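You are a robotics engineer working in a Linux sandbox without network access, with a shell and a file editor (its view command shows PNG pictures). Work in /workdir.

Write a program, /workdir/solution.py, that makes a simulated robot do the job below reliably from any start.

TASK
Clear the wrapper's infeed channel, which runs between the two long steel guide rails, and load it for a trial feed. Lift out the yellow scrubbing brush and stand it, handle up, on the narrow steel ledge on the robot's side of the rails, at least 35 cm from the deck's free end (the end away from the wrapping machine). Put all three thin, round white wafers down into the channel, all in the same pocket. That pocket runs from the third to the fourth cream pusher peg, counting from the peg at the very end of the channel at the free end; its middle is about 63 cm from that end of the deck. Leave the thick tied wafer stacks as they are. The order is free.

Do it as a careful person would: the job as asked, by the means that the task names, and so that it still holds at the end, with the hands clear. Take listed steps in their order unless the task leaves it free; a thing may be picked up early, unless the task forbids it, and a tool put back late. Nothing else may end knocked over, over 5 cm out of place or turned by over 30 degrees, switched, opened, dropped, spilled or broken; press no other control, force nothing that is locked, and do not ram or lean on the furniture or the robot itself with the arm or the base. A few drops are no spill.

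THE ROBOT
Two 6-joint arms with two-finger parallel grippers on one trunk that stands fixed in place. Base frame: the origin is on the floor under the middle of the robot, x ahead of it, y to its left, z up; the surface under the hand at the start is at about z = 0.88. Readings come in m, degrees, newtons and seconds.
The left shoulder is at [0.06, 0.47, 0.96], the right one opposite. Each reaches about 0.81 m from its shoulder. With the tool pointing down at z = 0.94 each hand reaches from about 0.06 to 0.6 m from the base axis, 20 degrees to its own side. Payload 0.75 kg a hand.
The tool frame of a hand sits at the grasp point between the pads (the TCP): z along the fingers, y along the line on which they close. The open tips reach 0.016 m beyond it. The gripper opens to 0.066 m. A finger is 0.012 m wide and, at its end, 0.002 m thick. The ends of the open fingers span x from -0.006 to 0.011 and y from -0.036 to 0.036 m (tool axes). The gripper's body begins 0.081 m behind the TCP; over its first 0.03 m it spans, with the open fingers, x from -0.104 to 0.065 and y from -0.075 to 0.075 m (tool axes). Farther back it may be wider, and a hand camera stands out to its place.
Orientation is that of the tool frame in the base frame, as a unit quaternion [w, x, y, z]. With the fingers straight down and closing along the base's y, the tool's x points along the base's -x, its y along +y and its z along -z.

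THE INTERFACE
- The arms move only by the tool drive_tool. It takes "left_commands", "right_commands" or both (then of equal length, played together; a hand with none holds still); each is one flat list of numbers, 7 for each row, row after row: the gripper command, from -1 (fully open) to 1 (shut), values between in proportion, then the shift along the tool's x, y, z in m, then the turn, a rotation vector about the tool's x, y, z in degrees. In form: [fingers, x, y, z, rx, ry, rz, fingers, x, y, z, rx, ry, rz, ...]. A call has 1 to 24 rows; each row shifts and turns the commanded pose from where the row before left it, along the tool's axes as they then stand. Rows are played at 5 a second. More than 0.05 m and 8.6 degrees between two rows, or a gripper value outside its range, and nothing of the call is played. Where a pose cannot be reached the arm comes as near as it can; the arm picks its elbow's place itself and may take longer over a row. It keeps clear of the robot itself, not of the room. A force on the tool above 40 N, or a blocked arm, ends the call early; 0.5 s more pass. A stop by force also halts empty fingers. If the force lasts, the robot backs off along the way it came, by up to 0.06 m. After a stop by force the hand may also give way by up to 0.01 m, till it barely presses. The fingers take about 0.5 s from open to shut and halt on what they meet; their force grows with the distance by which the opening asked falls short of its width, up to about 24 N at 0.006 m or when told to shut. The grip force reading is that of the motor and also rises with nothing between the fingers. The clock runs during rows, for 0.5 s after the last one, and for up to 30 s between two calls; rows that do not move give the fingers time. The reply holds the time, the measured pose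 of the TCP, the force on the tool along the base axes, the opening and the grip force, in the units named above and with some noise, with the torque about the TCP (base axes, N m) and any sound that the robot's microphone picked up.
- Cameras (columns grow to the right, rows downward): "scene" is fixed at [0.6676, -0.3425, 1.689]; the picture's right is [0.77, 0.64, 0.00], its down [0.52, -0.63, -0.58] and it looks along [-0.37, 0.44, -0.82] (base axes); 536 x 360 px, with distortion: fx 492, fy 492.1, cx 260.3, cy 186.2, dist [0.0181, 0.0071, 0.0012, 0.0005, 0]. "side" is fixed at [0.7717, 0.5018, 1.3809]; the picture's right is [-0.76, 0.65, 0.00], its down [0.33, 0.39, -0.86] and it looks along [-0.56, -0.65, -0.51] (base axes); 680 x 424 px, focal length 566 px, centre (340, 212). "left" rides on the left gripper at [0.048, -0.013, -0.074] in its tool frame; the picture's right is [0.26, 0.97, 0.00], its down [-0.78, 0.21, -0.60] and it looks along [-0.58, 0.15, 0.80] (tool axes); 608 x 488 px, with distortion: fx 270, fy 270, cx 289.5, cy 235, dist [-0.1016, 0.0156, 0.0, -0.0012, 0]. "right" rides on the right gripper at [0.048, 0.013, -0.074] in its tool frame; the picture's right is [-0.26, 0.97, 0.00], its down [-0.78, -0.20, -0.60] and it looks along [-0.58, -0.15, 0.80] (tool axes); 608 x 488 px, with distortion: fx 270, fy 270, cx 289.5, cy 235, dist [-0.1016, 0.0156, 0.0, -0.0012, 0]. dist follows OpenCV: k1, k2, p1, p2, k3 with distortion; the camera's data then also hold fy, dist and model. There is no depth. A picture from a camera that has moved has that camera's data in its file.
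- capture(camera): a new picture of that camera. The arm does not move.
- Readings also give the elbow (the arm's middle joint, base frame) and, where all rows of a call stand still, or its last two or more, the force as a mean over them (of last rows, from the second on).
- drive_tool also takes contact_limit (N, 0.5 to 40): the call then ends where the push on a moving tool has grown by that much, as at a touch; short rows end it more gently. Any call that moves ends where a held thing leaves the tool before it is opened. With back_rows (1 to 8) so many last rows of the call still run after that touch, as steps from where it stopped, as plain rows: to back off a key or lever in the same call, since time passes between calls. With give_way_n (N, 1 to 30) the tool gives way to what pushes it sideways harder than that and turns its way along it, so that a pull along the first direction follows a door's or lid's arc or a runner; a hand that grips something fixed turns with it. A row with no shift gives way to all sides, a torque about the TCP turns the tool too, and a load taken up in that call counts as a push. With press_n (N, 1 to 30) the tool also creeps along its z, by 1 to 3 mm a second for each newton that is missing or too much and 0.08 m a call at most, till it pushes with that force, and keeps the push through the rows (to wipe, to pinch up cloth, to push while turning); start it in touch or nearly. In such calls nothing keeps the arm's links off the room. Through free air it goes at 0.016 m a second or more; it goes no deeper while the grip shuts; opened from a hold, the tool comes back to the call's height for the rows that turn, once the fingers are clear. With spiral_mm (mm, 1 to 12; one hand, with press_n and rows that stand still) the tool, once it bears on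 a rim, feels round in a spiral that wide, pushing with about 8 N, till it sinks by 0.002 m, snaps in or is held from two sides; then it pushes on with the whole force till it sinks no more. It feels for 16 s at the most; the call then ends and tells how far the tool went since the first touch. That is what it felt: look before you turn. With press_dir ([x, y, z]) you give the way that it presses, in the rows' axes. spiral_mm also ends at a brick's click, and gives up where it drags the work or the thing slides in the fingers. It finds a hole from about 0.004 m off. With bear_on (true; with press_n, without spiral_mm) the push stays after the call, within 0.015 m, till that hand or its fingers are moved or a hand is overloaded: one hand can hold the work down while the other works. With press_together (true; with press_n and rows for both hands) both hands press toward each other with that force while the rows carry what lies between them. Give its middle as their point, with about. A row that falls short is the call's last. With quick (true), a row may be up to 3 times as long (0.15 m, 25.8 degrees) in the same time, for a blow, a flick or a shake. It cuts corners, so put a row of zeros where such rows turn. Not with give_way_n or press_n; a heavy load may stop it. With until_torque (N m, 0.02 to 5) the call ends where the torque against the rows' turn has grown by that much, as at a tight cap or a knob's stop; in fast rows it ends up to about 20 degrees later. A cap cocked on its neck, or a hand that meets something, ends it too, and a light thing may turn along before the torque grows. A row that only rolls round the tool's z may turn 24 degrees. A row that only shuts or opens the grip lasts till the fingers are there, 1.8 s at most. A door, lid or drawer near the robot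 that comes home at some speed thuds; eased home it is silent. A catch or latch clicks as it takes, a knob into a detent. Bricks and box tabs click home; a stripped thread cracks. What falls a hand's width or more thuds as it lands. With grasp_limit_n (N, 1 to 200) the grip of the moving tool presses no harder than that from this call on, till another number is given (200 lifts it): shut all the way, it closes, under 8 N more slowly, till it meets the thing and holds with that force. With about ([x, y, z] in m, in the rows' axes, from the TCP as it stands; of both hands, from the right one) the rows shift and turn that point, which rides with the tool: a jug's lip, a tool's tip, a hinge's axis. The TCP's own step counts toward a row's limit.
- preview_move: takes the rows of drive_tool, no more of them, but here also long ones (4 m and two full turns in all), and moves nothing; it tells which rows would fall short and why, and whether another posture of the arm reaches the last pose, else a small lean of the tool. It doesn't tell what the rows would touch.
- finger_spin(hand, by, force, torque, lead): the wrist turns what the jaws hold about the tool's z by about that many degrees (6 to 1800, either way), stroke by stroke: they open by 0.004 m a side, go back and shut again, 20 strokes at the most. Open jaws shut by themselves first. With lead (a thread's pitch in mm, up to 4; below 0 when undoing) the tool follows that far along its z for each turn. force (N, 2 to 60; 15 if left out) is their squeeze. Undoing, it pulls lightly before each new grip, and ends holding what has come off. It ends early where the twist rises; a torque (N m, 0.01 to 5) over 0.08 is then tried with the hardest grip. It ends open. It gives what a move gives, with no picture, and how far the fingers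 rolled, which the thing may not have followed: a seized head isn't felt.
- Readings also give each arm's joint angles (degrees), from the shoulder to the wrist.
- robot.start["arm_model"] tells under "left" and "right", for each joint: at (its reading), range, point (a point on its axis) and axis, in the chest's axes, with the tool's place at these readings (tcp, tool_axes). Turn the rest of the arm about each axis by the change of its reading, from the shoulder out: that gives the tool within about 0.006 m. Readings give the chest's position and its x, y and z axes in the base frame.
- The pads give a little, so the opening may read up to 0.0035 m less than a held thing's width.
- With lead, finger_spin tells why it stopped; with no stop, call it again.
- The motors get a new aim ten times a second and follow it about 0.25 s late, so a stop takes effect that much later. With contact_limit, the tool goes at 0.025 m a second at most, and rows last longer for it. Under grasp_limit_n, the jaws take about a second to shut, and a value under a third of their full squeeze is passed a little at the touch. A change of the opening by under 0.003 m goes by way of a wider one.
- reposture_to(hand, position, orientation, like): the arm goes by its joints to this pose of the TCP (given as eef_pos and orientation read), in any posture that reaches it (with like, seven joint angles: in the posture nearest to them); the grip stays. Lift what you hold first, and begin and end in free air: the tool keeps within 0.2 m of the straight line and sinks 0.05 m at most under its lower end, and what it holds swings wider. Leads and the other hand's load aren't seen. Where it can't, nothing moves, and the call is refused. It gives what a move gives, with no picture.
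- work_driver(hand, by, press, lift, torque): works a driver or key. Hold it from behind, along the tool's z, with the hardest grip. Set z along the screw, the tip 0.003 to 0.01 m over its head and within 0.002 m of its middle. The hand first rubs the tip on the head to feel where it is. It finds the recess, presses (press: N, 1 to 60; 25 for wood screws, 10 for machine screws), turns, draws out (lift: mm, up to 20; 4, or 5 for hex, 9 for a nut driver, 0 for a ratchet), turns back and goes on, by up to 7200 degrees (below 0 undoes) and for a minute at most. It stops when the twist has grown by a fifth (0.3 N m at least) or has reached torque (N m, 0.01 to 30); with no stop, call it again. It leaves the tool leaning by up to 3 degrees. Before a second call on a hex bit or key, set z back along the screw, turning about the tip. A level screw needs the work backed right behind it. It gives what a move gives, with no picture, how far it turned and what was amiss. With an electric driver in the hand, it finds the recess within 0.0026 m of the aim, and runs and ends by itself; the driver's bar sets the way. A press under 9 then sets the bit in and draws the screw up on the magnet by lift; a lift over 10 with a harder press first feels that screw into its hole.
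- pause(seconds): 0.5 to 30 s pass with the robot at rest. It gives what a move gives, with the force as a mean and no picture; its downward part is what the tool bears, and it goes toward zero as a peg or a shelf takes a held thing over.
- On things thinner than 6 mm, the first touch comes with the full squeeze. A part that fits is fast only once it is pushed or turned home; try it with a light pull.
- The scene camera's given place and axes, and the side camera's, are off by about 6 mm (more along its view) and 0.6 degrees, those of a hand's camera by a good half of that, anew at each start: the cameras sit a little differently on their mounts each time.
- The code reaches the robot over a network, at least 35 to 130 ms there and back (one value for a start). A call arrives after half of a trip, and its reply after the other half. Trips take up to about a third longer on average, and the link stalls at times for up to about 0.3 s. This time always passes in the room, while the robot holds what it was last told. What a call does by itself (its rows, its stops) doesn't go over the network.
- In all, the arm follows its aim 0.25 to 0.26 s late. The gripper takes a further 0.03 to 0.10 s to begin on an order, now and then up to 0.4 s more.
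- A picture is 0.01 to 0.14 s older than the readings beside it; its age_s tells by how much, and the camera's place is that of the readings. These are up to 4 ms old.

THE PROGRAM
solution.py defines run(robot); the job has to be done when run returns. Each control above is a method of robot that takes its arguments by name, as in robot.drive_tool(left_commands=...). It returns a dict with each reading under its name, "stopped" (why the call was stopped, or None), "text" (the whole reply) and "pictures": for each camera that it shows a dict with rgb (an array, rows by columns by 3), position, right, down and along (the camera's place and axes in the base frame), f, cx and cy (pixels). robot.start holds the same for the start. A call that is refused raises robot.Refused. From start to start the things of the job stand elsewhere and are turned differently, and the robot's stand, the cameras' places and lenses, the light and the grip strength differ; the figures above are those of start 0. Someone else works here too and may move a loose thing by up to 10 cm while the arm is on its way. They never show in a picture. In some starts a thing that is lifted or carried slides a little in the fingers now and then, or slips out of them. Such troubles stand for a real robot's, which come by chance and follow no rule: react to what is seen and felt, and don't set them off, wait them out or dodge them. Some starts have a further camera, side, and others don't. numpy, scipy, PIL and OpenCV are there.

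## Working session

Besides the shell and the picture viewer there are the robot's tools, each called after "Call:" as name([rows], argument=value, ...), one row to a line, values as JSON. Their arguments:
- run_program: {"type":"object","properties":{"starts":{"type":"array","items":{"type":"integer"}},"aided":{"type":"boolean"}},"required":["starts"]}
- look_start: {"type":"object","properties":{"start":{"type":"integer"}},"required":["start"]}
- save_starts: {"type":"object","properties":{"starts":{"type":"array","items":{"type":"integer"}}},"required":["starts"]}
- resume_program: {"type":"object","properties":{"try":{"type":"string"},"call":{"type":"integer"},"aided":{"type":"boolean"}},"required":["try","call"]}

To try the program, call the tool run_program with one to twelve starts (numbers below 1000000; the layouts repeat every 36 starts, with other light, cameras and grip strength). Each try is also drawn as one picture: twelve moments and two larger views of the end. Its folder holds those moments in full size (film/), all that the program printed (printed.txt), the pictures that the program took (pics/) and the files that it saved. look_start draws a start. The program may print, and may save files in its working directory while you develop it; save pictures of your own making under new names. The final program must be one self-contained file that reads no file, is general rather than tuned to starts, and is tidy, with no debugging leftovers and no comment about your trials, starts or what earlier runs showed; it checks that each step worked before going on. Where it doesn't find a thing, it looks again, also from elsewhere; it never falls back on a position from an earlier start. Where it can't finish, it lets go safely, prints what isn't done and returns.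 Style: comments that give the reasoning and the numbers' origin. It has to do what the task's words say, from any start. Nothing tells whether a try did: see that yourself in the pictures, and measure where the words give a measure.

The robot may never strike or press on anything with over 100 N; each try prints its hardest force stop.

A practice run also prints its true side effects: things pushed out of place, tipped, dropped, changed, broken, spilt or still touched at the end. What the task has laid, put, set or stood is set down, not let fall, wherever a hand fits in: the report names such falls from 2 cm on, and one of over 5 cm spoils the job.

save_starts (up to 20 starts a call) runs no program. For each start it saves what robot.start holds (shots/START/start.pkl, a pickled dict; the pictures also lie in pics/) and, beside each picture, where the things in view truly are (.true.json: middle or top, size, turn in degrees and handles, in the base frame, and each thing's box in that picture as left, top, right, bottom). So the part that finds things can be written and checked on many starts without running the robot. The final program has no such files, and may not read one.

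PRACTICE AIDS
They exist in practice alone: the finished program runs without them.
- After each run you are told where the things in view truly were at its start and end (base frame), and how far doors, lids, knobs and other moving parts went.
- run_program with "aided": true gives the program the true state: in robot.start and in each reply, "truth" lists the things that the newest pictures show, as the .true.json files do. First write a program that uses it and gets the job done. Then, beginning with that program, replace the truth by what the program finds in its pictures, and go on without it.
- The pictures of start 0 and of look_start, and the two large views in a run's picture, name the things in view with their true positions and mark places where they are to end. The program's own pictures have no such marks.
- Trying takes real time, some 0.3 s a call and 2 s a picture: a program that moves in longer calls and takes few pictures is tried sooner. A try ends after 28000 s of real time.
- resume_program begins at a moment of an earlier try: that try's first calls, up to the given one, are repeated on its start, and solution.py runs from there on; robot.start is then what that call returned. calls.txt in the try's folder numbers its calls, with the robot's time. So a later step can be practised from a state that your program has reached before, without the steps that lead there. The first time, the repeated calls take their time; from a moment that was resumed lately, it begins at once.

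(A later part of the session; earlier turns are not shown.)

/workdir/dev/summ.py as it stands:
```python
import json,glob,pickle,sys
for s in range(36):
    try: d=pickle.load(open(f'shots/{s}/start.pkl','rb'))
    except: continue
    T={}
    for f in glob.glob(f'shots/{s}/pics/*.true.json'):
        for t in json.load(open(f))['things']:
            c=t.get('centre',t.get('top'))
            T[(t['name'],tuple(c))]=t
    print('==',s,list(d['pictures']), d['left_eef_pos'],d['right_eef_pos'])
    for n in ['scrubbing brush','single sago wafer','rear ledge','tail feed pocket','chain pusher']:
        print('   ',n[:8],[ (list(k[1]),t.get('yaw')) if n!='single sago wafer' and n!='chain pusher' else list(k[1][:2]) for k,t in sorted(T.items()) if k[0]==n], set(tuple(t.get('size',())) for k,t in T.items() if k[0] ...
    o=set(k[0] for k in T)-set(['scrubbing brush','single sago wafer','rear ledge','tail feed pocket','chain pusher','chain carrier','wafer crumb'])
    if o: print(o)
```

```bash
cd /workdir; python3 dev/summ.py | tail -n +121; python3 - <<'E'
import json,glob
T={}
for f in glob.glob('shots/*/pics/*.true.json'):
    s=f.split('/')[1]
    th=json.load(open(f))['things']
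    led=[t for t in th if t['name']=='rear ledge']
    if not led: continue
    ox,oy=led[0]['top'][0]+0.195,led[0]['top'][1]-0.293
    for t in th:
        if t['name'] in('single sago wafer','scrubbing brush'): continue
        c=t.get('centre',t.get('top'))
        k=(t['name'],round(c[0]-ox,2),round(c[1]-oy,2),c[2])
        T.setdefault(k,t)
for k in sorted(T): print(k,{a:b for a,b in T[k].items() if a not in('name','box','centre')})
E
```

```text
{'sliding guide rail', 'fanned tied wafer stack', 'long tied wafer stack'}
== 18 ['scene', 'right', 'left', 'side'] [0.2852, 0.0523, 1.1093] [0.3344, -0.2517, 1.111]
    scrubbin [([0.6, -0.128, 0.922], 90.0)] {(0.163, 0.063, 0.084)}
    single s [[0.361, -0.013], [0.374, -0.223], [0.422, 0.158]] {(0.074, 0.074, 0.004)}
    rear led [([0.405, 0.17, 0.88], 90.0)] 
    tail fee [([0.6, -0.123, 0.88], 90.0)] 
    chain pu [[0.6, -0.445], [0.6, -0.23], [0.6, -0.015], [0.6, 0.2]] 
{'fanned tied wafer stack'}
== 19 ['scene', 'right', 'left', 'side'] [0.2769, 0.087, 1.1101] [0.2688, -0.1086, 1.1099]
    scrubbin [([0.55, 0.022, 0.922], 90.0)] {(0.163, 0.063, 0.084)}
    single s [[0.312, -0.242], [0.36, 0.116], [0.371, -0.114]] {(0.074, 0.074, 0.004)}
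    rear led [([0.355, 0.32, 0.88], 90.0)] 
    tail fee [([0.55, 0.027, 0.88], 90.0)] 
    chain pu [[0.55, -0.295], [0.55, -0.08], [0.55, 0.135], [0.55, 0.35]] 
== 20 ['scene', 'right', 'left', 'side'] [0.277, 0.0869, 1.11] [0.3202, -0.7266, 1.0946]
    scrubbin [([0.6, -0.078, 0.922], 90.0)] {(0.163, 0.063, 0.084)}
    single s [[0.362, -0.103], [0.378, 0.194], [0.422, 0.064]] {(0.074, 0.074, 0.004)}
    rear led [([0.405, 0.22, 0.88], 90.0)] 
    tail fee [([0.6, -0.073, 0.88], 90.0)] 
    chain pu [[0.6, -0.609], [0.6, 0.035], [0.6, 0.25]] 
{'fanned tied wafer stack'}
== 21 ['scene', 'right', 'left', 'side'] [0.2889, 0.0325, 1.1066] [0.2718, -0.2274, 1.1689]
    scrubbin [([0.6, -0.228, 0.922], 90.0)] {(0.163, 0.063, 0.084)}
    single s [[0.369, -0.136], [0.402, -0.244], [0.45, 0.006]] {(0.074, 0.074, 0.004)}
    rear led [([0.405, 0.07, 0.88], 90.0)] 
    tail fee [([0.6, -0.223, 0.88], 90.0)] 
    chain pu [[0.6, -0.115], [0.6, 0.1]] 
{'fanned tied wafer stack'}
== 22 ['scene', 'right', 'left', 'side'] [0.3657, 0.6708, 1.0959] [0.3155, -0.1621, 1.1105]
    scrubbin [([0.55, 0.022, 0.922], 90.0)] {(0.163, 0.063, 0.084)}
    single s [[0.309, -0.263], [0.34, -0.166], [0.389, -0.052]] {(0.074, 0.074, 0.004)}
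    rear led [([0.355, 0.32, 0.88], 90.0)] 
    tail fee [([0.55, 0.027, 0.88], 90.0)] 
    chain pu [[0.55, -0.295], [0.55, -0.08], [0.55, 0.565], [0.55, 0.78]] 
{'medium tied wafer stack', 'short tied wafer stack', 'fanned tied wafer stack', 'long tied wafer stack'}
== 23 ['scene', 'right', 'left', 'side'] [0.294, 0.1978, 1.1107] [0.282, -0.0693, 1.1096]
    scrubbin [([0.6, 0.172, 0.922], 90.0)] {(0.163, 0.063, 0.084)}
    single s [[0.375, -0.032], [0.385, 0.071], [0.412, 0.185]] {(0.074, 0.074, 0.004)}
    rear led [([0.405, 0.47, 0.88], 90.0)] 
    tail fee [] 
    chain pu [[0.6, -0.145], [0.6, 0.07], [0.6, 0.285]] 
== 24 ['scene', 'right', 'left', 'side'] [0.2658, 0.1171, 1.1101] [0.3105, -0.1711, 1.1101]
    scrubbin [([0.544, -0.092, 0.922], -91.0)] {(0.163, 0.063, 0.084)}
    single s [[0.341, -0.061], [0.355, 0.035], [0.38, 0.139]] {(0.074, 0.074, 0.004)}
    rear led [([0.355, 0.22, 0.88], 90.0)] 
    tail fee [([0.55, -0.073, 0.88], 90.0)] 
    chain pu [[0.55, -0.395], [0.55, -0.18], [0.55, -0.062], [0.55, 0.035], [0.55, 0.25]] 
{'fanned tied wafer stack', 'sliding guide rail'}
== 25 ['scene', 'right', 'left', 'side'] [0.3967, 0.4696, 1.1269] [0.3157, -0.2748, 1.1319]
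    scrubbin [([0.55, -0.178, 0.922], 90.0)] {(0.163, 0.063, 0.084)}
    single s [[0.317, -0.236], [0.319, -0.124], [0.356, 0.126]] {(0.074, 0.074, 0.004)}
    rear led [([0.355, 0.12, 0.88], 90.0)] 
    tail fee [([0.55, -0.173, 0.88], 90.0)] 
    chain pu [[0.55, -0.495], [0.55, -0.28], [0.55, -0.065], [0.55, 0.365], [0.55, 0.58]] 
{'medium tied wafer stack', 'short tied wafer stack', 'fanned tied wafer stack', 'long tied wafer stack'}
== 26 ['scene', 'right', 'left', 'side'] [0.3077, 0.1756, 1.1099] [0.2665, -0.1152, 1.1426]
    scrubbin [([0.55, 0.122, 0.922], 90.0)] {(0.163, 0.063, 0.084)}
    single s [[0.386, -0.207], [0.399, -0.055], [0.402, 0.114]] {(0.074, 0.074, 0.004)}
    rear led [([0.355, 0.42, 0.88], 90.0)] 
    tail fee [([0.55, 0.127, 0.88], 90.0)] 
    chain pu [[0.55, -0.195], [0.55, 0.02], [0.55, 0.235], [0.55, 0.45]] 
== 27 ['scene', 'right', 'left', 'side'] [0.2685, 0.11, 1.1106] [0.2623, -0.1231, 1.1102]
    scrubbin [([0.55, 0.022, 0.922], 90.0)] {(0.163, 0.063, 0.084)}
    single s [[0.352, 0.098], [0.359, -0.275], [0.386, -0.034]] {(0.074, 0.074, 0.004)}
    rear led [([0.355, 0.32, 0.88], 90.0)] 
    tail fee [] 
    chain pu [[0.55, -0.295], [0.55, -0.08], [0.55, 0.135], [0.55, 0.35]] 
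{'fanned tied wafer stack'}
== 28 ['scene', 'right', 'left', 'side'] [0.3255, 0.2637, 1.1113] [0.2859, -0.0501, 1.1093]
    scrubbin [([0.55, 0.122, 0.922], 90.0)] {(0.163, 0.063, 0.084)}
    single s [[0.311, -0.171], [0.38, 0.074], [0.384, 0.196]] {(0.074, 0.074, 0.004)}
    rear led [([0.355, 0.42, 0.88], 90.0)] 
    tail fee [([0.55, 0.127, 0.88], 90.0)] 
    chain pu [[0.55, -0.195], [0.55, 0.02], [0.55, 0.235], [0.55, 0.45]] 
{'fanned tied wafer stack', 'sliding guide rail'}
== 29 ['scene', 'right', 'left', 'side'] [0.3968, 0.4702, 1.1077] [0.379, -0.373, 1.1114]
    scrubbin [([0.552, -0.187, 0.922], 99.0)] {(0.163, 0.063, 0.084)}
    single s [[0.333, -0.437], [0.369, 0.009], [0.391, -0.311]] {(0.074, 0.074, 0.004)}
    rear led [([0.355, 0.12, 0.88], 90.0)] 
    tail fee [] 
    chain pu [[0.55, -0.495], [0.55, -0.28], [0.55, 0.365], [0.55, 0.58]] 
{'medium tied wafer stack', 'short tied wafer stack', 'fanned tied wafer stack', 'long tied wafer stack'}
== 30 ['scene', 'right', 'left', 'side'] [0.3425, 0.7025, 1.0979] [0.2684, -0.1097, 1.1105]
    scrubbin [([0.55, 0.022, 0.922], 90.0)] {(0.163, 0.063, 0.084)}
    single s [[0.311, 0.081], [0.389, -0.076], [0.392, -0.218]] {(0.074, 0.074, 0.004)}
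    rear led [([0.355, 0.32, 0.88], 90.0)] 
    tail fee [] 
    chain pu [[0.55, -0.295], [0.55, -0.08], [0.55, 0.135], [0.55, 0.78], [0.55, 0.994]] 
{'medium tied wafer stack', 'short tied wafer stack', 'fanned tied wafer stack', 'long tied wafer stack'}
== 31 ['scene', 'right', 'left', 'side'] [0.2769, 0.0877, 1.1099] [0.3096, -0.7373, 1.0992]
    scrubbin [([0.55, -0.078, 0.922], 90.0)] {(0.163, 0.063, 0.084)}
    single s [[0.339, -0.125], [0.378, 0.008], [0.397, 0.165]] {(0.074, 0.074, 0.004)}
    rear led [([0.355, 0.22, 0.88], 90.0)] 
    tail fee [([0.55, -0.073, 0.88], 90.0)] 
    chain pu [[0.55, -0.608], [0.55, -0.18], [0.55, 0.035], [0.55, 0.25]] 
{'fanned tied wafer stack'}
== 32 ['scene', 'right', 'left', 'side'] [0.3026, 0.1848, 1.1111] [0.2871, -0.0446, 1.1092]
    scrubbin [([0.65, 0.122, 0.922], 90.0)] {(0.163, 0.063, 0.084)}
    single s [[0.403, -0.028], [0.444, 0.203], [0.5, -0.078]] {(0.074, 0.074, 0.004)}
    rear led [([0.455, 0.42, 0.88], 90.0)] 
    tail fee [([0.65, 0.127, 0.88], 90.0)] 
    chain pu [[0.65, 0.02], [0.65, 0.235]] 
== 33 ['scene', 'right', 'left', 'side'] [0.2889, 0.303, 1.1847] [0.3009, -0.4699, 1.1581]
    scrubbin [([0.543, 0.246, 0.922], 90.0)] {(0.163, 0.063, 0.084)}
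    single s [[0.329, 0.321], [0.353, 0.135], [0.367, -0.023]] {(0.074, 0.074, 0.004)}
    rear led [([0.355, 0.52, 0.88], 90.0)] 
    tail fee [([0.55, 0.227, 0.88], 90.0)] 
    chain pu [[0.55, -0.309], [0.55, 0.12], [0.55, 0.335]] 
== 34 ['scene', 'right', 'left', 'side'] [0.3561, 0.2737, 1.1109] [0.3004, -0.4704, 1.1578]
    scrubbin [([0.7, 0.272, 0.922], 90.0)] {(0.163, 0.063, 0.084)}
    single s [[0.46, 0.301], [0.472, -0.057], [0.542, 0.053]] {(0.074, 0.074, 0.004)}
    rear led [([0.505, 0.57, 0.88], 90.0)] 
    tail fee [] 
    chain pu [[0.7, 0.17], [0.7, 0.385]] 
== 35 ['scene', 'right', 'left', 'side'] [0.2764, 0.0896, 1.1375] [0.3137, -0.1651, 1.1112]
    scrubbin [([0.55, 0.022, 0.922], 90.0)] {(0.163, 0.063, 0.084)}
    single s [[0.329, 0.124], [0.34, -0.221], [0.394, -0.015]] {(0.074, 0.074, 0.004)}
    rear led [([0.355, 0.32, 0.88], 90.0)] 
    tail fee [([0.55, 0.027, 0.88], 90.0)] 
    chain pu [[0.55, -0.295], [0.55, -0.08], [0.55, 0.135]] 
('chain carrier', -0.01, 0.11, 0.794) {'moves': 'slides', 'axis': [0.0, 1.0, 0.0], 'now': 0.0, 'shut_open': [-0.675, 1.438]}
('chain carrier', -0.01, 0.32, 0.794) {'moves': 'slides', 'axis': [0.0, 1.0, 0.0], 'now': 0.0, 'shut_open': [-0.89, 1.223]}
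('chain carrier', -0.0, -0.32, 0.794) {'moves': 'slides', 'axis': [0.0, 1.0, 0.0], 'now': 0.0, 'shut_open': [-0.244, 1.868]}
('chain carrier', -0.0, -0.2, 0.794) {'moves': 'slides', 'axis': [0.0, 1.0, 0.0], 'now': 0.0, 'shut_open': [-0.363, 1.749]}
('chain carrier', -0.0, -0.11, 0.794) {'moves': 'slides', 'axis': [0.0, 1.0, 0.0], 'now': 0.0, 'shut_open': [-0.46, 1.653]}
('chain carrier', -0.0, 0.01, 0.794) {'moves': 'slides', 'axis': [0.0, 1.0, 0.0], 'now': 0.0, 'shut_open': [-0.578, 1.534]}
('chain carrier', -0.0, 0.11, 0.794) {'moves': 'slides', 'axis': [0.0, 1.0, 0.0], 'now': 0.0, 'shut_open': [-0.675, 1.438]}
('chain carrier', -0.0, 0.23, 0.794) {'moves': 'slides', 'axis': [0.0, 1.0, 0.0], 'now': 0.0, 'shut_open': [-0.793, 1.32]}
('chain carrier', -0.0, 0.44, 0.794) {'moves': 'slides', 'axis': [0.0, 1.0, 0.0], 'now': 0.0, 'shut_open': [-1.008, 1.104]}
('chain pusher', 0.0, -0.54, 0.873) {'moves': 'slides', 'axis': [0.0, 0.0, 1.0], 'now': -0.0, 'shut_open': [-0.095, 0.013]}
('chain pusher', 0.0, -0.32, 0.882) {'moves': 'slides', 'axis': [0.0, 0.0, 1.0], 'now': -0.0, 'shut_open': [-0.104, 0.004]}
('chain pusher', 0.0, -0.11, 0.882) {'moves': 'slides', 'axis': [0.0, 0.0, 1.0], 'now': -0.0, 'shut_open': [-0.104, 0.004]}
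('chain pusher', 0.0, 0.01, 0.782) {'moves': 'slides', 'axis': [0.0, 0.0, 1.0], 'now': -0.0, 'shut_open': [-0.004, 0.104]}
('chain pusher', 0.0, 0.11, 0.882) {'moves': 'slides', 'axis': [0.0, 0.0, 1.0], 'now': -0.0, 'shut_open': [-0.104, 0.004]}
('chain pusher', 0.0, 0.32, 0.882) {'moves': 'slides', 'axis': [0.0, 0.0, 1.0], 'now': -0.0, 'shut_open': [-0.104, 0.004]}
('chain pusher', 0.0, 0.54, 0.882) {'moves': 'slides', 'axis': [0.0, 0.0, 1.0], 'now': -0.0, 'shut_open': [-0.104, 0.004]}
('chain pusher', 0.0, 0.75, 0.882) {'moves': 'slides', 'axis': [0.0, 0.0, 1.0], 'now': -0.0, 'shut_open': [-0.104, 0.004]}
('chain pusher', 0.0, 0.97, 0.882) {'moves': 'slides', 'axis': [0.0, 0.0, 1.0], 'now': -0.0, 'shut_open': [-0.104, 0.004]}
('fanned tied wafer stack', 0.0, 0.38, 0.916) {'size': [0.09, 0.074, 0.074], 'yaw': 90.0, 'tilt': 2, 'foot_top_z': [0.878, 0.954]}
('long tied wafer stack', -0.2, 0.82, 0.917) {'size': [0.088, 0.074, 0.074], 'yaw': 90.0, 'tilt': 0, 'foot_top_z': [0.88, 0.954]}
('long tied wafer stack', 0.0, 0.59, 0.916) {'size': [0.09, 0.074, 0.074], 'yaw': 90.0, 'tilt': 0, 'foot_top_z': [0.879, 0.954]}
('long tied wafer stack', 0.18, 0.76, 0.917) {'size': [0.09, 0.074, 0.074], 'yaw': 76.0, 'tilt': 0, 'foot_top_z': [0.88, 0.954]}
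('long tied wafer stack', 0.19, 0.59, 0.917) {'size': [0.09, 0.074, 0.074], 'yaw': 98.0, 'tilt': 0, 'foot_top_z': [0.88, 0.954]}
('long tied wafer stack', 0.2, -0.05, 0.917) {'size': [0.09, 0.074, 0.074], 'yaw': 102.0, 'tilt': 0, 'foot_top_z': [0.88, 0.954]}
('medium tied wafer stack', -0.2, 0.67, 0.917) {'size': [0.083, 0.074, 0.074], 'yaw': 90.0, 'tilt': 0, 'foot_top_z': [0.88, 0.954]}
('rear ledge', -0.2, 0.29, 0.88) {'top': [0.455, 0.52, 0.88], 'size': [1.26, 0.14], 'yaw': 90.0}
('rear ledge', -0.19, 0.29, 0.88) {'top': [0.505, 0.57, 0.88], 'size': [1.26, 0.14], 'yaw': 90.0}
('short tied wafer stack', 0.0, 0.85, 0.916) {'size': [0.076, 0.074, 0.074], 'yaw': 90.0, 'tilt': 0, 'foot_top_z': [0.879, 0.954]}
('sliding guide rail', 0.07, 0.36, 0.903) {'handles': [[0.622, 0.95, 0.91]], 'moves': 'slides', 'axis': [1.0, 0.0, 0.0], 'now': 0.0, 'shut_open': [0.0, 0.03]}
('tail feed pocket', 0.0, -0.0, 0.88) {'top': [0.65, 0.227, 0.88], 'size': [0.196, 0.078], 'yaw': 90.0}
('wafer crumb', -0.1, 0.13, 0.926) {'size': [0.008, 0.005, 0.002], 'yaw': 95.0, 'tilt': 0, 'foot_top_z': [0.925, 0.927]}
```

```bash
cd /workdir; cat > dev/mont.py <<'E'
import pickle,sys,numpy as np,cv2
cam=sys.argv[1]; ss=list(map(int,sys.argv[3:]))
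ims=[]
for s in ss:
    d=pickle.load(open(f'shots/{s}/start.pkl','rb'))
    im=d['pictures'][cam]['rgb'][:,:,::-1].copy()
    cv2.putText(im,str(s),(5,20),0,0.7,(0,255,0),2)
    ims.append(im)
while len(ims)%3: ims.append(ims[0]*0)
cv2.imwrite(sys.argv[2],np.vstack([np.hstack(ims[i:i+3]) for i in range(0,len(ims),3)]))
E
python3 dev/mont.py scene pics/m_scene.png 0 1 2 3 5 7 9 11 13 15 17 20; python3 dev/mont.py side pics/m_side.png 0 1 2 3 5 7 9 11 13
```

```text
(no output)
```

View /workdir/pics/m_scene.png

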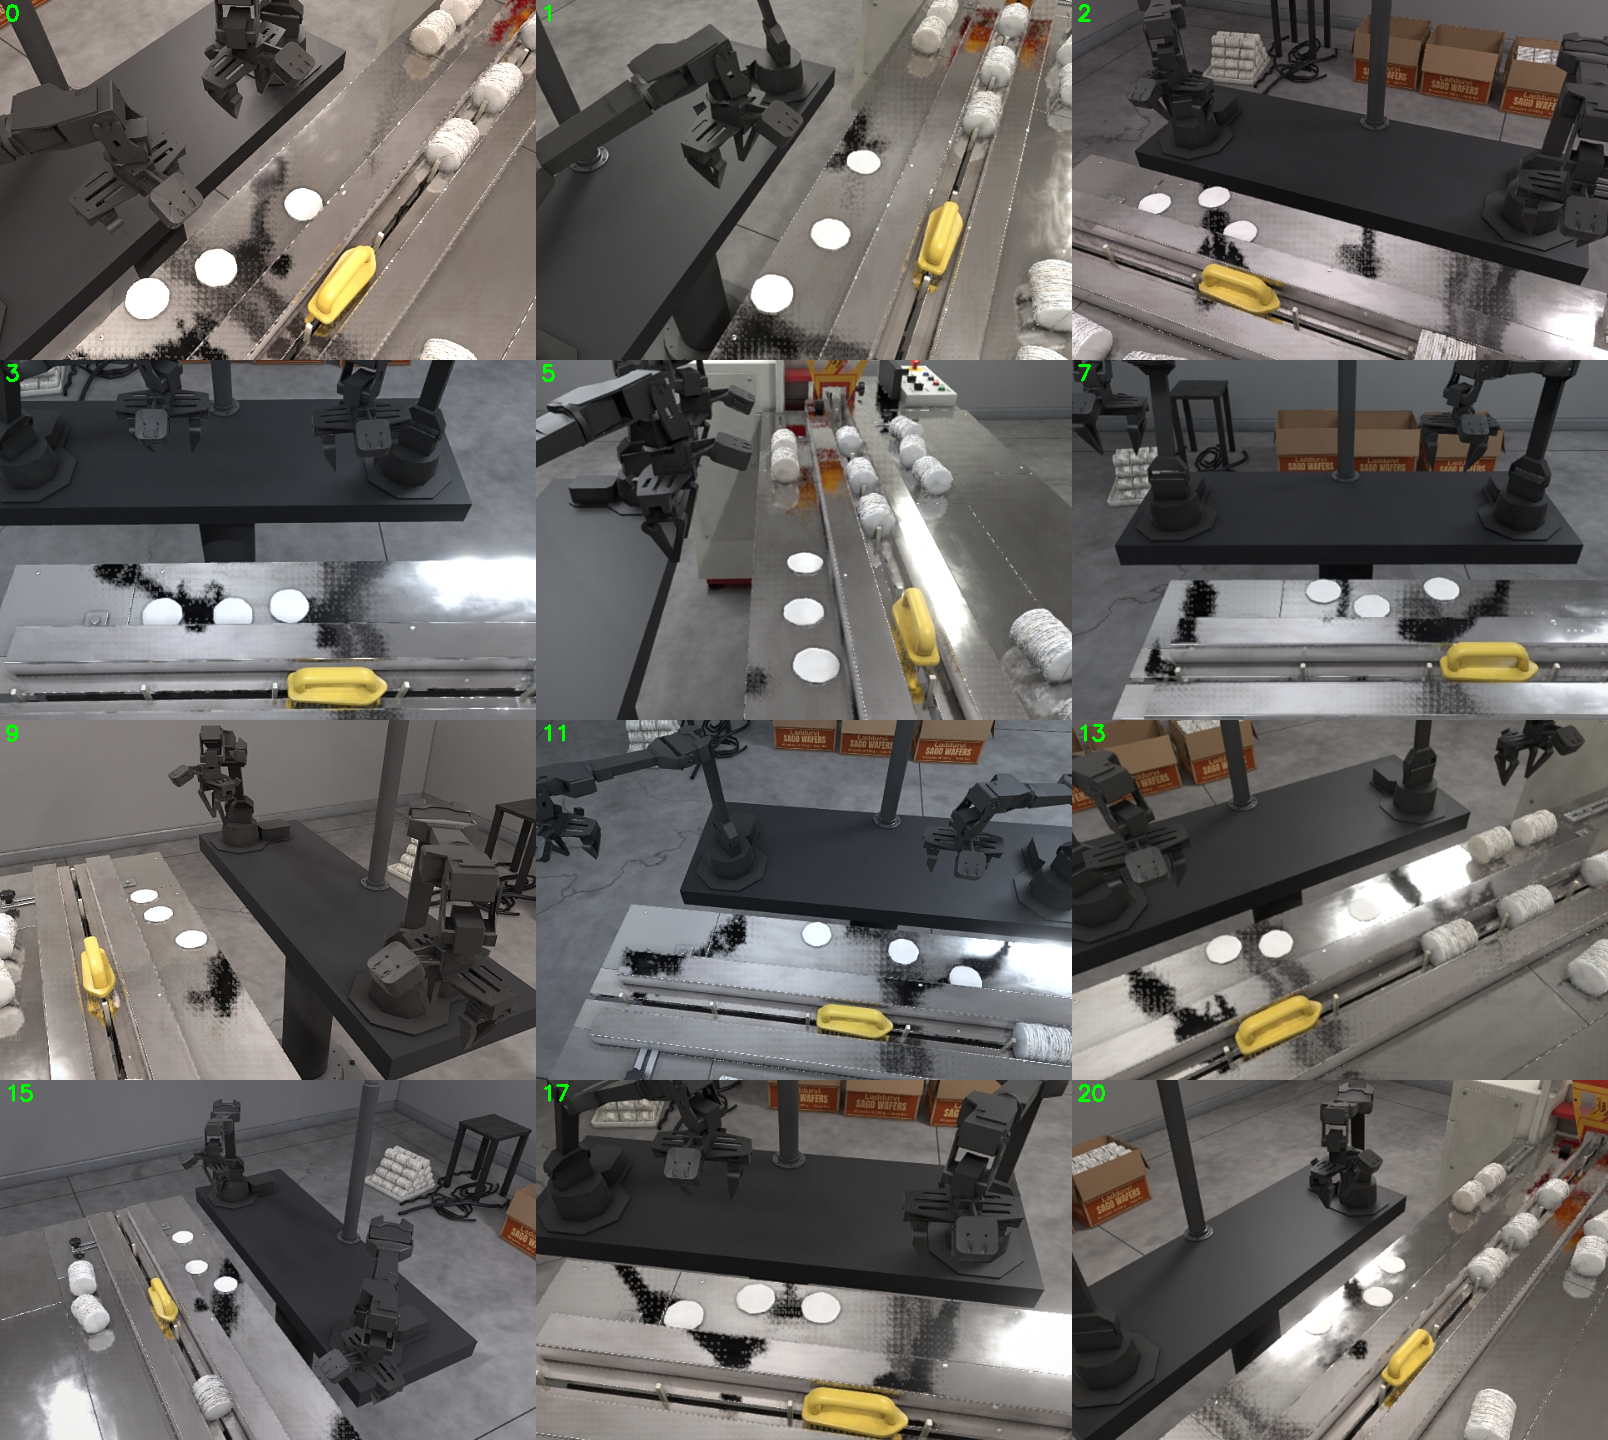

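View /workdir/pics/m_side.png

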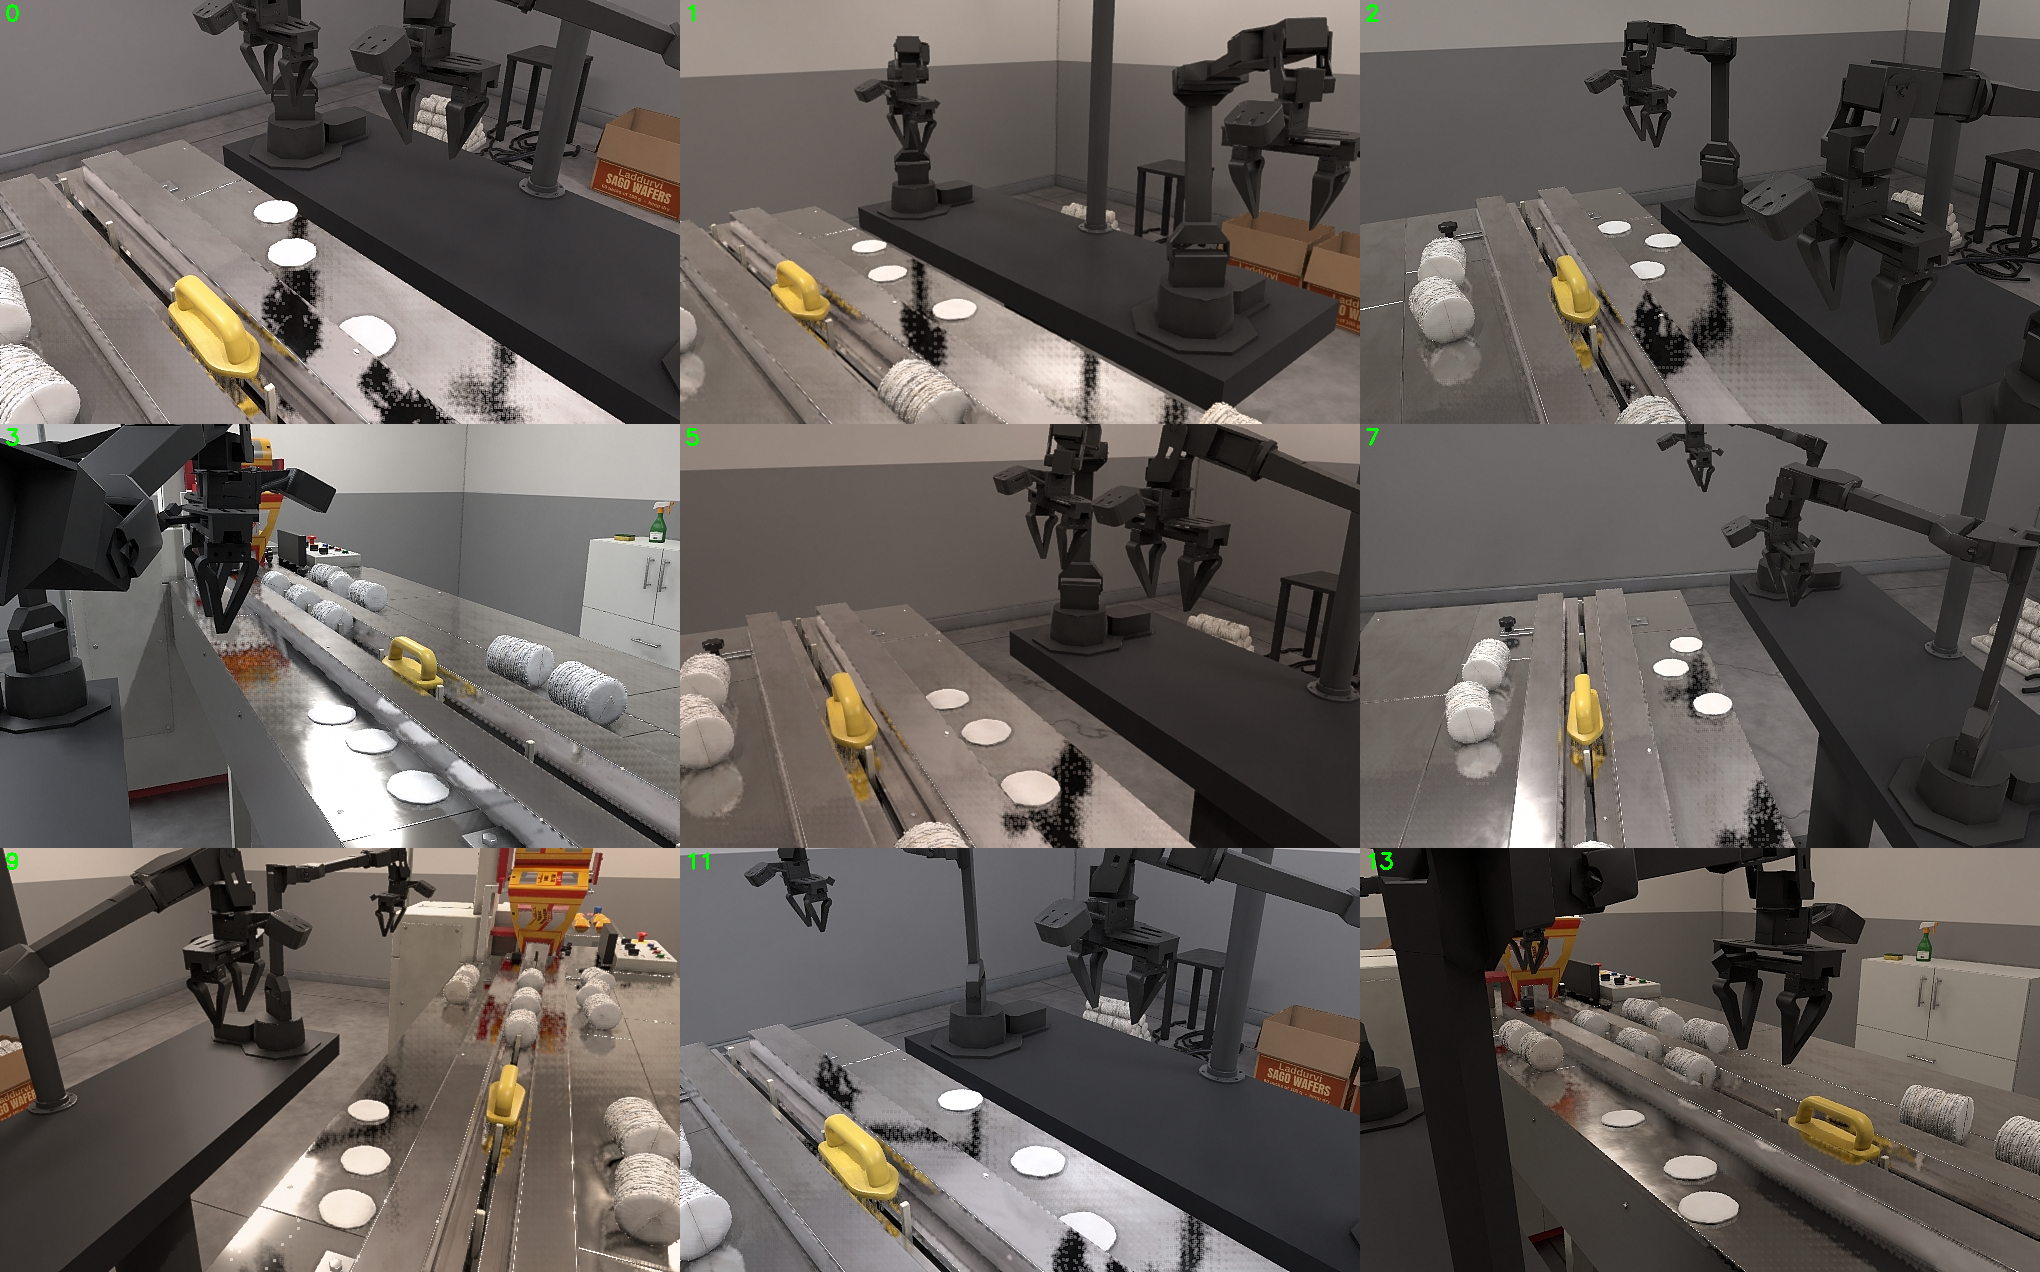

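```bash
cd /workdir; cat > dev/geo.py <<'E'
import numpy as np,cv2,pickle,json,glob
def proj(c,P):
    P=np.asarray(P,float); d=P-np.asarray(c['position'])
    z=d@np.asarray(c['along']); z=np.where(z>1e-3,z,np.nan)
    x=d@np.asarray(c['right'])/z; y=d@np.asarray(c['down'])/z
    k1,k2,p1,p2,k3=c.get('dist',np.zeros(5))
    r2=x*x+y*y; f=1+k1*r2+k2*r2*r2+k3*r2**3
    xd=x*f+2*p1*x*y+p2*(r2+2*x*x); yd=y*f+p1*(r2+2*y*y)+2*p2*x*y
    return np.stack([c['f']*xd+c['cx'],c.get('fy',c['f'])*yd+c['cy']],-1)
def ray(c,uv):
    K=np.array([[c['f'],0,c['cx']],[0,c.get('fy',c['f']),c['cy']],[0,0,1]],float)
    n=cv2.undistortPointsIter(np.asarray(uv,float).reshape(-1,1,2),K,np.asarray(c.get('dist',np.zeros(5)),float),None,None,(3,40,1e-7)).reshape(-1,2)
    return n[:,:1]*np.asarray(c['right'])+n[:,1:]*np.asarray(c['down'])+np.asarray(c['along'])
def onz(c,uv,z):
    r=ray(c,uv); p=np.asarray(c['position']); return p+r*((z-p[2])/r[:,2:])
def rect(c,z,x0,x1,y0,y1,res):
    X,Y=np.meshgrid(np.arange(x0,x1,res),np.arange(y0,y1,res),indexing='ij')
    uv=np.nan_to_num(proj(c,np.stack([X,Y,X*0+z],-1)),nan=-9).astype(np.float32)
    return cv2.remap(c['rgb'],uv[...,0],uv[...,1],cv2.INTER_CUBIC)
def start(s): return pickle.load(open(f'/workdir/shots/{s}/start.pkl','rb'))
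def load(p):
    p=p[:-4] if p.endswith('.png') else p
    c=json.load(open(p+'.json')); c={k:(np.array(v) if isinstance(v,list) else v) for k,v in c.items()}
    c['rgb']=cv2.imread(p+'.png')[:,:,::-1].copy(); return c
def save(p,rgb): cv2.imwrite(p,np.ascontiguousarray(rgb[:,:,::-1]))
E
python3 - <<'E'
import sys; sys.path.insert(0,'dev')
from geo import *
c=start(7)['pictures']['side']
a=cv2.resize(c['rgb'][150:330,130:390],None,fx=4,fy=4,interpolation=cv2.INTER_CUBIC)
c=start(0)['pictures']['side']
b=cv2.resize(c['rgb'][130:310,20:280],None,fx=4,fy=4,interpolation=cv2.INTER_CUBIC)
save('pics/a.png',np.vstack([a,b]))
E
```

```text
(no output)
```

View /workdir/pics/a.png

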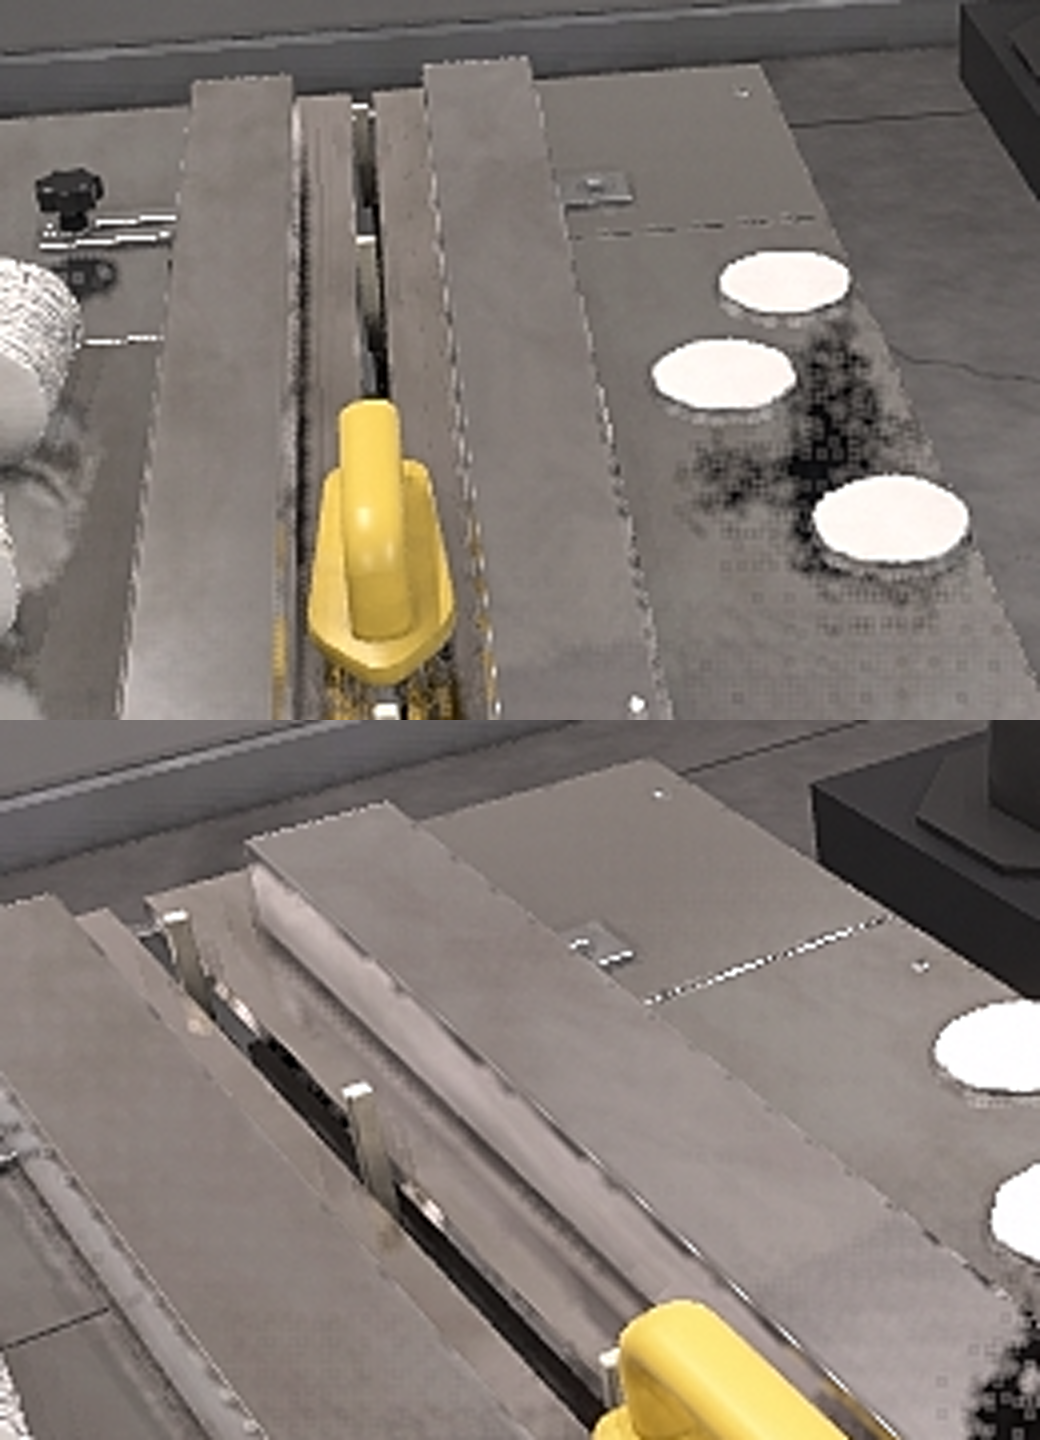

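```bash
cd /workdir; cat > dev/lib0.py <<'E'
import numpy as np, cv2, os, sys, time
from scipy.spatial.transform import Rotation as Rot
np.set_printoptions(precision=4,suppress=True,linewidth=160)
DOWN=np.diag([-1.,1.,-1.])
def Rz(a): return Rot.from_euler('z',a,degrees=True).as_matrix()
def Ry(a): return Rot.from_euler('y',a,degrees=True).as_matrix()
def Rx(a): return Rot.from_euler('x',a,degrees=True).as_matrix()
def q2R(q): return Rot.from_quat([q[1],q[2],q[3],q[0]]).as_matrix()
def R2q(R):
    q=Rot.from_matrix(R).as_quat(); return [float(q[3]),float(q[0]),float(q[1]),float(q[2])]
class Arm:
    def __init__(s,robot,name):
        s.robot=robot; s.n=name; s.upd(robot.start); s.cp=s.p.copy(); s.cR=s.R.copy(); s.g=-1.
    def upd(s,r):
        s.r=r; s.p=np.array(r[s.n+'_eef_pos']); s.R=q2R(r[s.n+'_orientation']); s.F=np.array(r[s.n+'_contact_force']); s.w=r[s.n+'_grip_width']; s.q=np.array(r[s.n+'_joint angles'])
    def rows(s,p,R,step=0.03,turn=8.,hold=0,g=None):
        g=s.g if g is None else g
        rv=Rot.from_matrix(s.cR.T@R).as_rotvec(degrees=True); d=np.array(p)-s.cp
        n=int(max(1,np.ceil(np.linalg.norm(d)/step),np.ceil(np.linalg.norm(rv)/turn)))
        out=[]; C=s.cR.copy(); dR=Rot.from_rotvec(rv/n,degrees=True).as_matrix()
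        for i in range(n):
            out.append([g,*(C.T@d/n),*(rv/n)]); C=C@dR
        return out+[[g,0,0,0,0,0,0]]*hold
    def go(s,p,R=None,step=0.03,turn=8.,hold=0,g=None,tag='',**kw):
        R=s.cR if R is None else R
        rows=s.rows(p,R,step,turn,hold,g)
        if g is not None: s.g=g
        for i in range(0,len(rows),24):
            r=s.robot.drive_tool(**{s.n+'_commands':[float(v) for row in rows[i:i+24] for v in row]},**kw)
            s.upd(r)
            if r['stopped']: break
        s.cp=np.array(p,float); s.cR=R
        e=Rot.from_matrix(s.R@R.T).as_rotvec(degrees=True)
        print(tag,s.n[0],'t',r['clock'],'p',s.p,'err',np.round((s.p-s.cp)*1e3,1),np.round(e,1),'F',s.F,'w',s.w,r[s.n+'_grasp_force'],r['stopped'] or '')
        if r['stopped']: s.cp=s.p.copy(); s.cR=s.R.copy()
        return r
E
cat > dev/e1.py <<'E'
def run(robot):
    print(os.getcwd(), os.listdir('.'), [a for a in dir(robot) if a[0]!='_'])
    L=Arm(robot,'left'); R=Arm(robot,'right')
    r=R.go([0.355,-0.2,1.05],DOWN); print(r['text']); print(r.keys(), r['pictures'].keys())
    for i in range(3): R.go(R.cp)
    r=robot.capture(camera='right'); print(r['text'], r.keys())
    R.go([0.355,-0.2,1.0],Ry(30)@DOWN); robot.capture(camera='right')
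    R.go([0.355,-0.12,0.95],DOWN); robot.capture(camera='right'); robot.capture(camera='side')
    R.go([0.355,-0.2,1.02],DOWN)
    R.go([0.55,-0.2,1.02],DOWN); robot.capture(camera='right')
    R.go([0.55,-0.2,1.02],Rz(90)@DOWN); robot.capture(camera='right')
    R.go([0.55,-0.2,0.96],Rz(90)@DOWN); robot.capture(camera='right');robot.capture(camera='side')
    R.go([0.55,-0.2,1.05],Rz(90)@DOWN)
    r=robot.preview_move(right_commands=[-1,0.,0.3,0,0,0,0,-1,0,-0.6,0,0,0,0]); print(r)
E
cat dev/lib0.py dev/e1.py > solution.py
```

```text
(no output)
```

Call:
run_program(starts=[0], aided=true)

```text
start 0: the program ran to its end; ended at 16 s after 20 calls; force stops 0; side effects: none; picture: runs/004_start0/film.png
truly, at the start (base frame, m): scrubbing brush middle [0.55, 0.022, 0.922], turned 90.0 degrees; rear ledge top [0.355, 0.32, 0.88], turned 90.0 degrees; single sago wafer middle [0.395, 0.118, 0.882], turned -166.0 degrees; tail feed pocket top [0.55, 0.027, 0.88], turned 90.0 degrees; single sago wafer middle [0.355, -0.089, 0.882], turned 59.0 degrees; single sago wafer middle [0.303, -0.206, 0.882], turned -84.0 degrees; wafer crumb middle [0.452, 0.162, 0.926], turned 95.0 degrees; chain pusher middle [0.55, -0.08, 0.882], slid to -0.0 (shut -0.104, open 0.004); chain pusher middle [0.55, -0.295, 0.882], slid to -0.0 (shut -0.104, open 0.004); chain pusher middle [0.55, 0.135, 0.882], slid to -0.0 (shut -0.104, open 0.004); chain carrier middle [0.546, -0.08, 0.794], slid to 0.0 (shut -0.46, open 1.653); chain pusher middle [0.55, 0.35, 0.882], slid to -0.0 (shut -0.104, open 0.004); chain carrier middle [0.546, 0.253, 0.794], slid to 0.0 (shut -0.793, open 1.32)
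truly, at the end (base frame, m): scrubbing brush middle [0.55, 0.022, 0.922], turned 90.0 degrees; rear ledge top [0.355, 0.32, 0.88], turned 90.0 degrees; single sago wafer middle [0.395, 0.118, 0.882], turned -166.0 degrees; tail feed pocket top [0.55, 0.027, 0.88], turned 90.0 degrees; single sago wafer middle [0.355, -0.089, 0.882], turned 59.0 degrees; single sago wafer middle [0.303, -0.206, 0.882], turned -84.0 degrees; chain pusher middle [0.55, -0.295, 0.882], slid to -0.0 (shut -0.104, open 0.004); chain pusher middle [0.55, -0.08, 0.882], slid to -0.0 (shut -0.104, open 0.004); chain carrier middle [0.546, -0.177, 0.794], slid to 0.0 (shut -0.363, open 1.749); long tied wafer stack middle [0.74, -0.19, 0.917], turned 84.0 degrees; chain carrier middle [0.546, -0.295, 0.794], slid to 0.0 (shut -0.244, open 1.868); chain carrier middle [0.546, -0.08, 0.794], slid to 0.0 (shut -0.46, open 1.653); long tied wafer stack middle [0.75, -0.02, 0.917], turned 102.0 degrees; chain pusher middle [0.55, -0.509, 0.873], slid to -0.0 (shut -0.095, open 0.013); chain pusher middle [0.55, 0.135, 0.882], slid to -0.0 (shut -0.104, open 0.004); chain pusher middle [0.55, 0.35, 0.882], slid to -0.0 (shut -0.104, open 0.004)
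truly, parts that move: chain pusher slides from -104 (shut) to 4 (open) mm: -0 at the start, -0 to -0 on the way, -0 at the end; chain carrier slides from -460 (shut) to 1653 (open) mm: 0 at the start, 0 to 0 on the way, 0 at the end; chain carrier slides from -793 (shut) to 1320 (open) mm: 0 at the start, 0 to 0 on the way, 0 at the end; chain pusher slides from -95 (shut) to 13 (open) mm: -0 at the start, -0 to -0 on the way, -0 at the end; tail clamp knob turns from 0 (shut) to 180 (open) degrees: 0 at the start, 0 to 0 on the way, 0 at the end; chain carrier slides from -363 (shut) to 1749 (open) mm: 0 at the start, 0 to 0 on the way, 0 at the end; chain carrier slides from -244 (shut) to 1868 (open) mm: 0 at the start, 0 to 0 on the way, 0 at the end; chain pusher slides from -4 (shut) to 104 (open) mm: -0 at the start, -0 to -0 on the way, -0 at the end
osture reaches the last pose from here)', 'right hand would fall short': 'row 2 (row 2: the arm is stretched; short by 0.298 m and 0.0 degrees; no clear posture reaches the last pose from here)', 'truth': [{'name': 'scrubbing brush', 'centre': [0.55, 0.022, 0.922], 'size': [0.163, 0.063, 0.084], 'yaw': 90.0, 'tilt': 0, 'foot_top_z': [0.88, 0.964], 'handles': [[0.55, 0.012, 0.955]]}, {'name': 'rear ledge', 'top': [0.355, 0.32, 0.88], 'size': [1.26, 0.14], 'yaw': 90.0}, {'name': 'single sago wafer', 'centre': [0.395, 0.118, 0.882], 'size': [0.074, 0.074, 0.004], 'yaw': -166.0, 'tilt': 0, 'foot_top_z': [0.88, 0.884]}, {'name': 'tail feed pocket', 'top': [0.55, 0.027, 0.88], 'size': [0.196, 0.078], 'yaw': 90.0}, {'name': 'single sago wafer', 'centre': [0.355, -0.089, 0.882], 'size': [0.074, 0.074, 0.004], 'yaw': 59.0, 'tilt': 0, 'foot_top_z': [0.88, 0.884]}, {'name': 'single sago wafer', 'centre': [0.303, -0.206, 0.882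], 'size': [0.074, 0.074, 0.004], 'yaw': -84.0, 'tilt': 0, 'foot_top_z': [0.88, 0.884]}, {'name': 'chain pusher', 'centre': [0.55, -0.295, 0.882], 'moves': 'slides', 'axis': [0.0, 0.0, 1.0], 'now': -0.0, 'shut_open': [-0.104, 0.004]}, {'name': 'chain pusher', 'centre': [0.55, -0.08, 0.882], 'moves': 'slides', 'axis': [0.0, 0.0, 1.0], 'now': -0.0, 'shut_open': [-0.104, 0.004]}, {'name': 'chain carrier', 'centre': [0.546, -0.177, 0.794], 'moves': 'slides', 'axis': [0.0, 1.0, 0.0], 'now': 0.0, 'shut_open': [-0.363, 1.749]}, {'name': 'long tied wafer stack', 'centre': [0.74, -0.19, 0.917], 'size': [0.09, 0.074, 0.074], 'yaw': 84.0, 'tilt': 0, 'foot_top_z': [0.88, 0.954]}, {'name': 'chain carrier', 'centre': [0.546, -0.295, 0.794], 'moves': 'slides', 'axis': [0.0, 1.0, 0.0], 'now': 0.0, 'shut_open': [-0.244, 1.868]}, {'name': 'chain carrier', 'centre': [0.546, -0.08, 0.794], 'moves': 'slides', 'axis': [0.0, 1.0, 0.0], 'now': 0.0, 'shut_open': [-0.46, 1.653]}, {'name': 'long tied wafer stack', 'centre': [0.75, -0.02, 0.917], 'size': [0.09, 0.074, 0.074], 'yaw': 102.0, 'tilt': 0, 'foot_top_z': [0.88, 0.954]}, {'name': 'chain pusher', 'centre': [0.55, -0.509, 0.873], 'moves': 'slides', 'axis': [0.0, 0.0, 1.0], 'now': -0.0, 'shut_open': [-0.095, 0.013]}, {'name': 'chain pusher', 'centre': [0.55, 0.135, 0.882], 'moves': 'slides', 'axis': [0.0, 0.0, 1.0], 'now': -0.0, 'shut_open': [-0.104, 0.004]}, {'name': 'chain pusher', 'centre': [0.55, 0.35, 0.882], 'moves': 'slides', 'axis': [0.0, 0.0, 1.0], 'now': -0.0, 'shut_open': [-0.104, 0.004]}], 'pictures': {}}
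```

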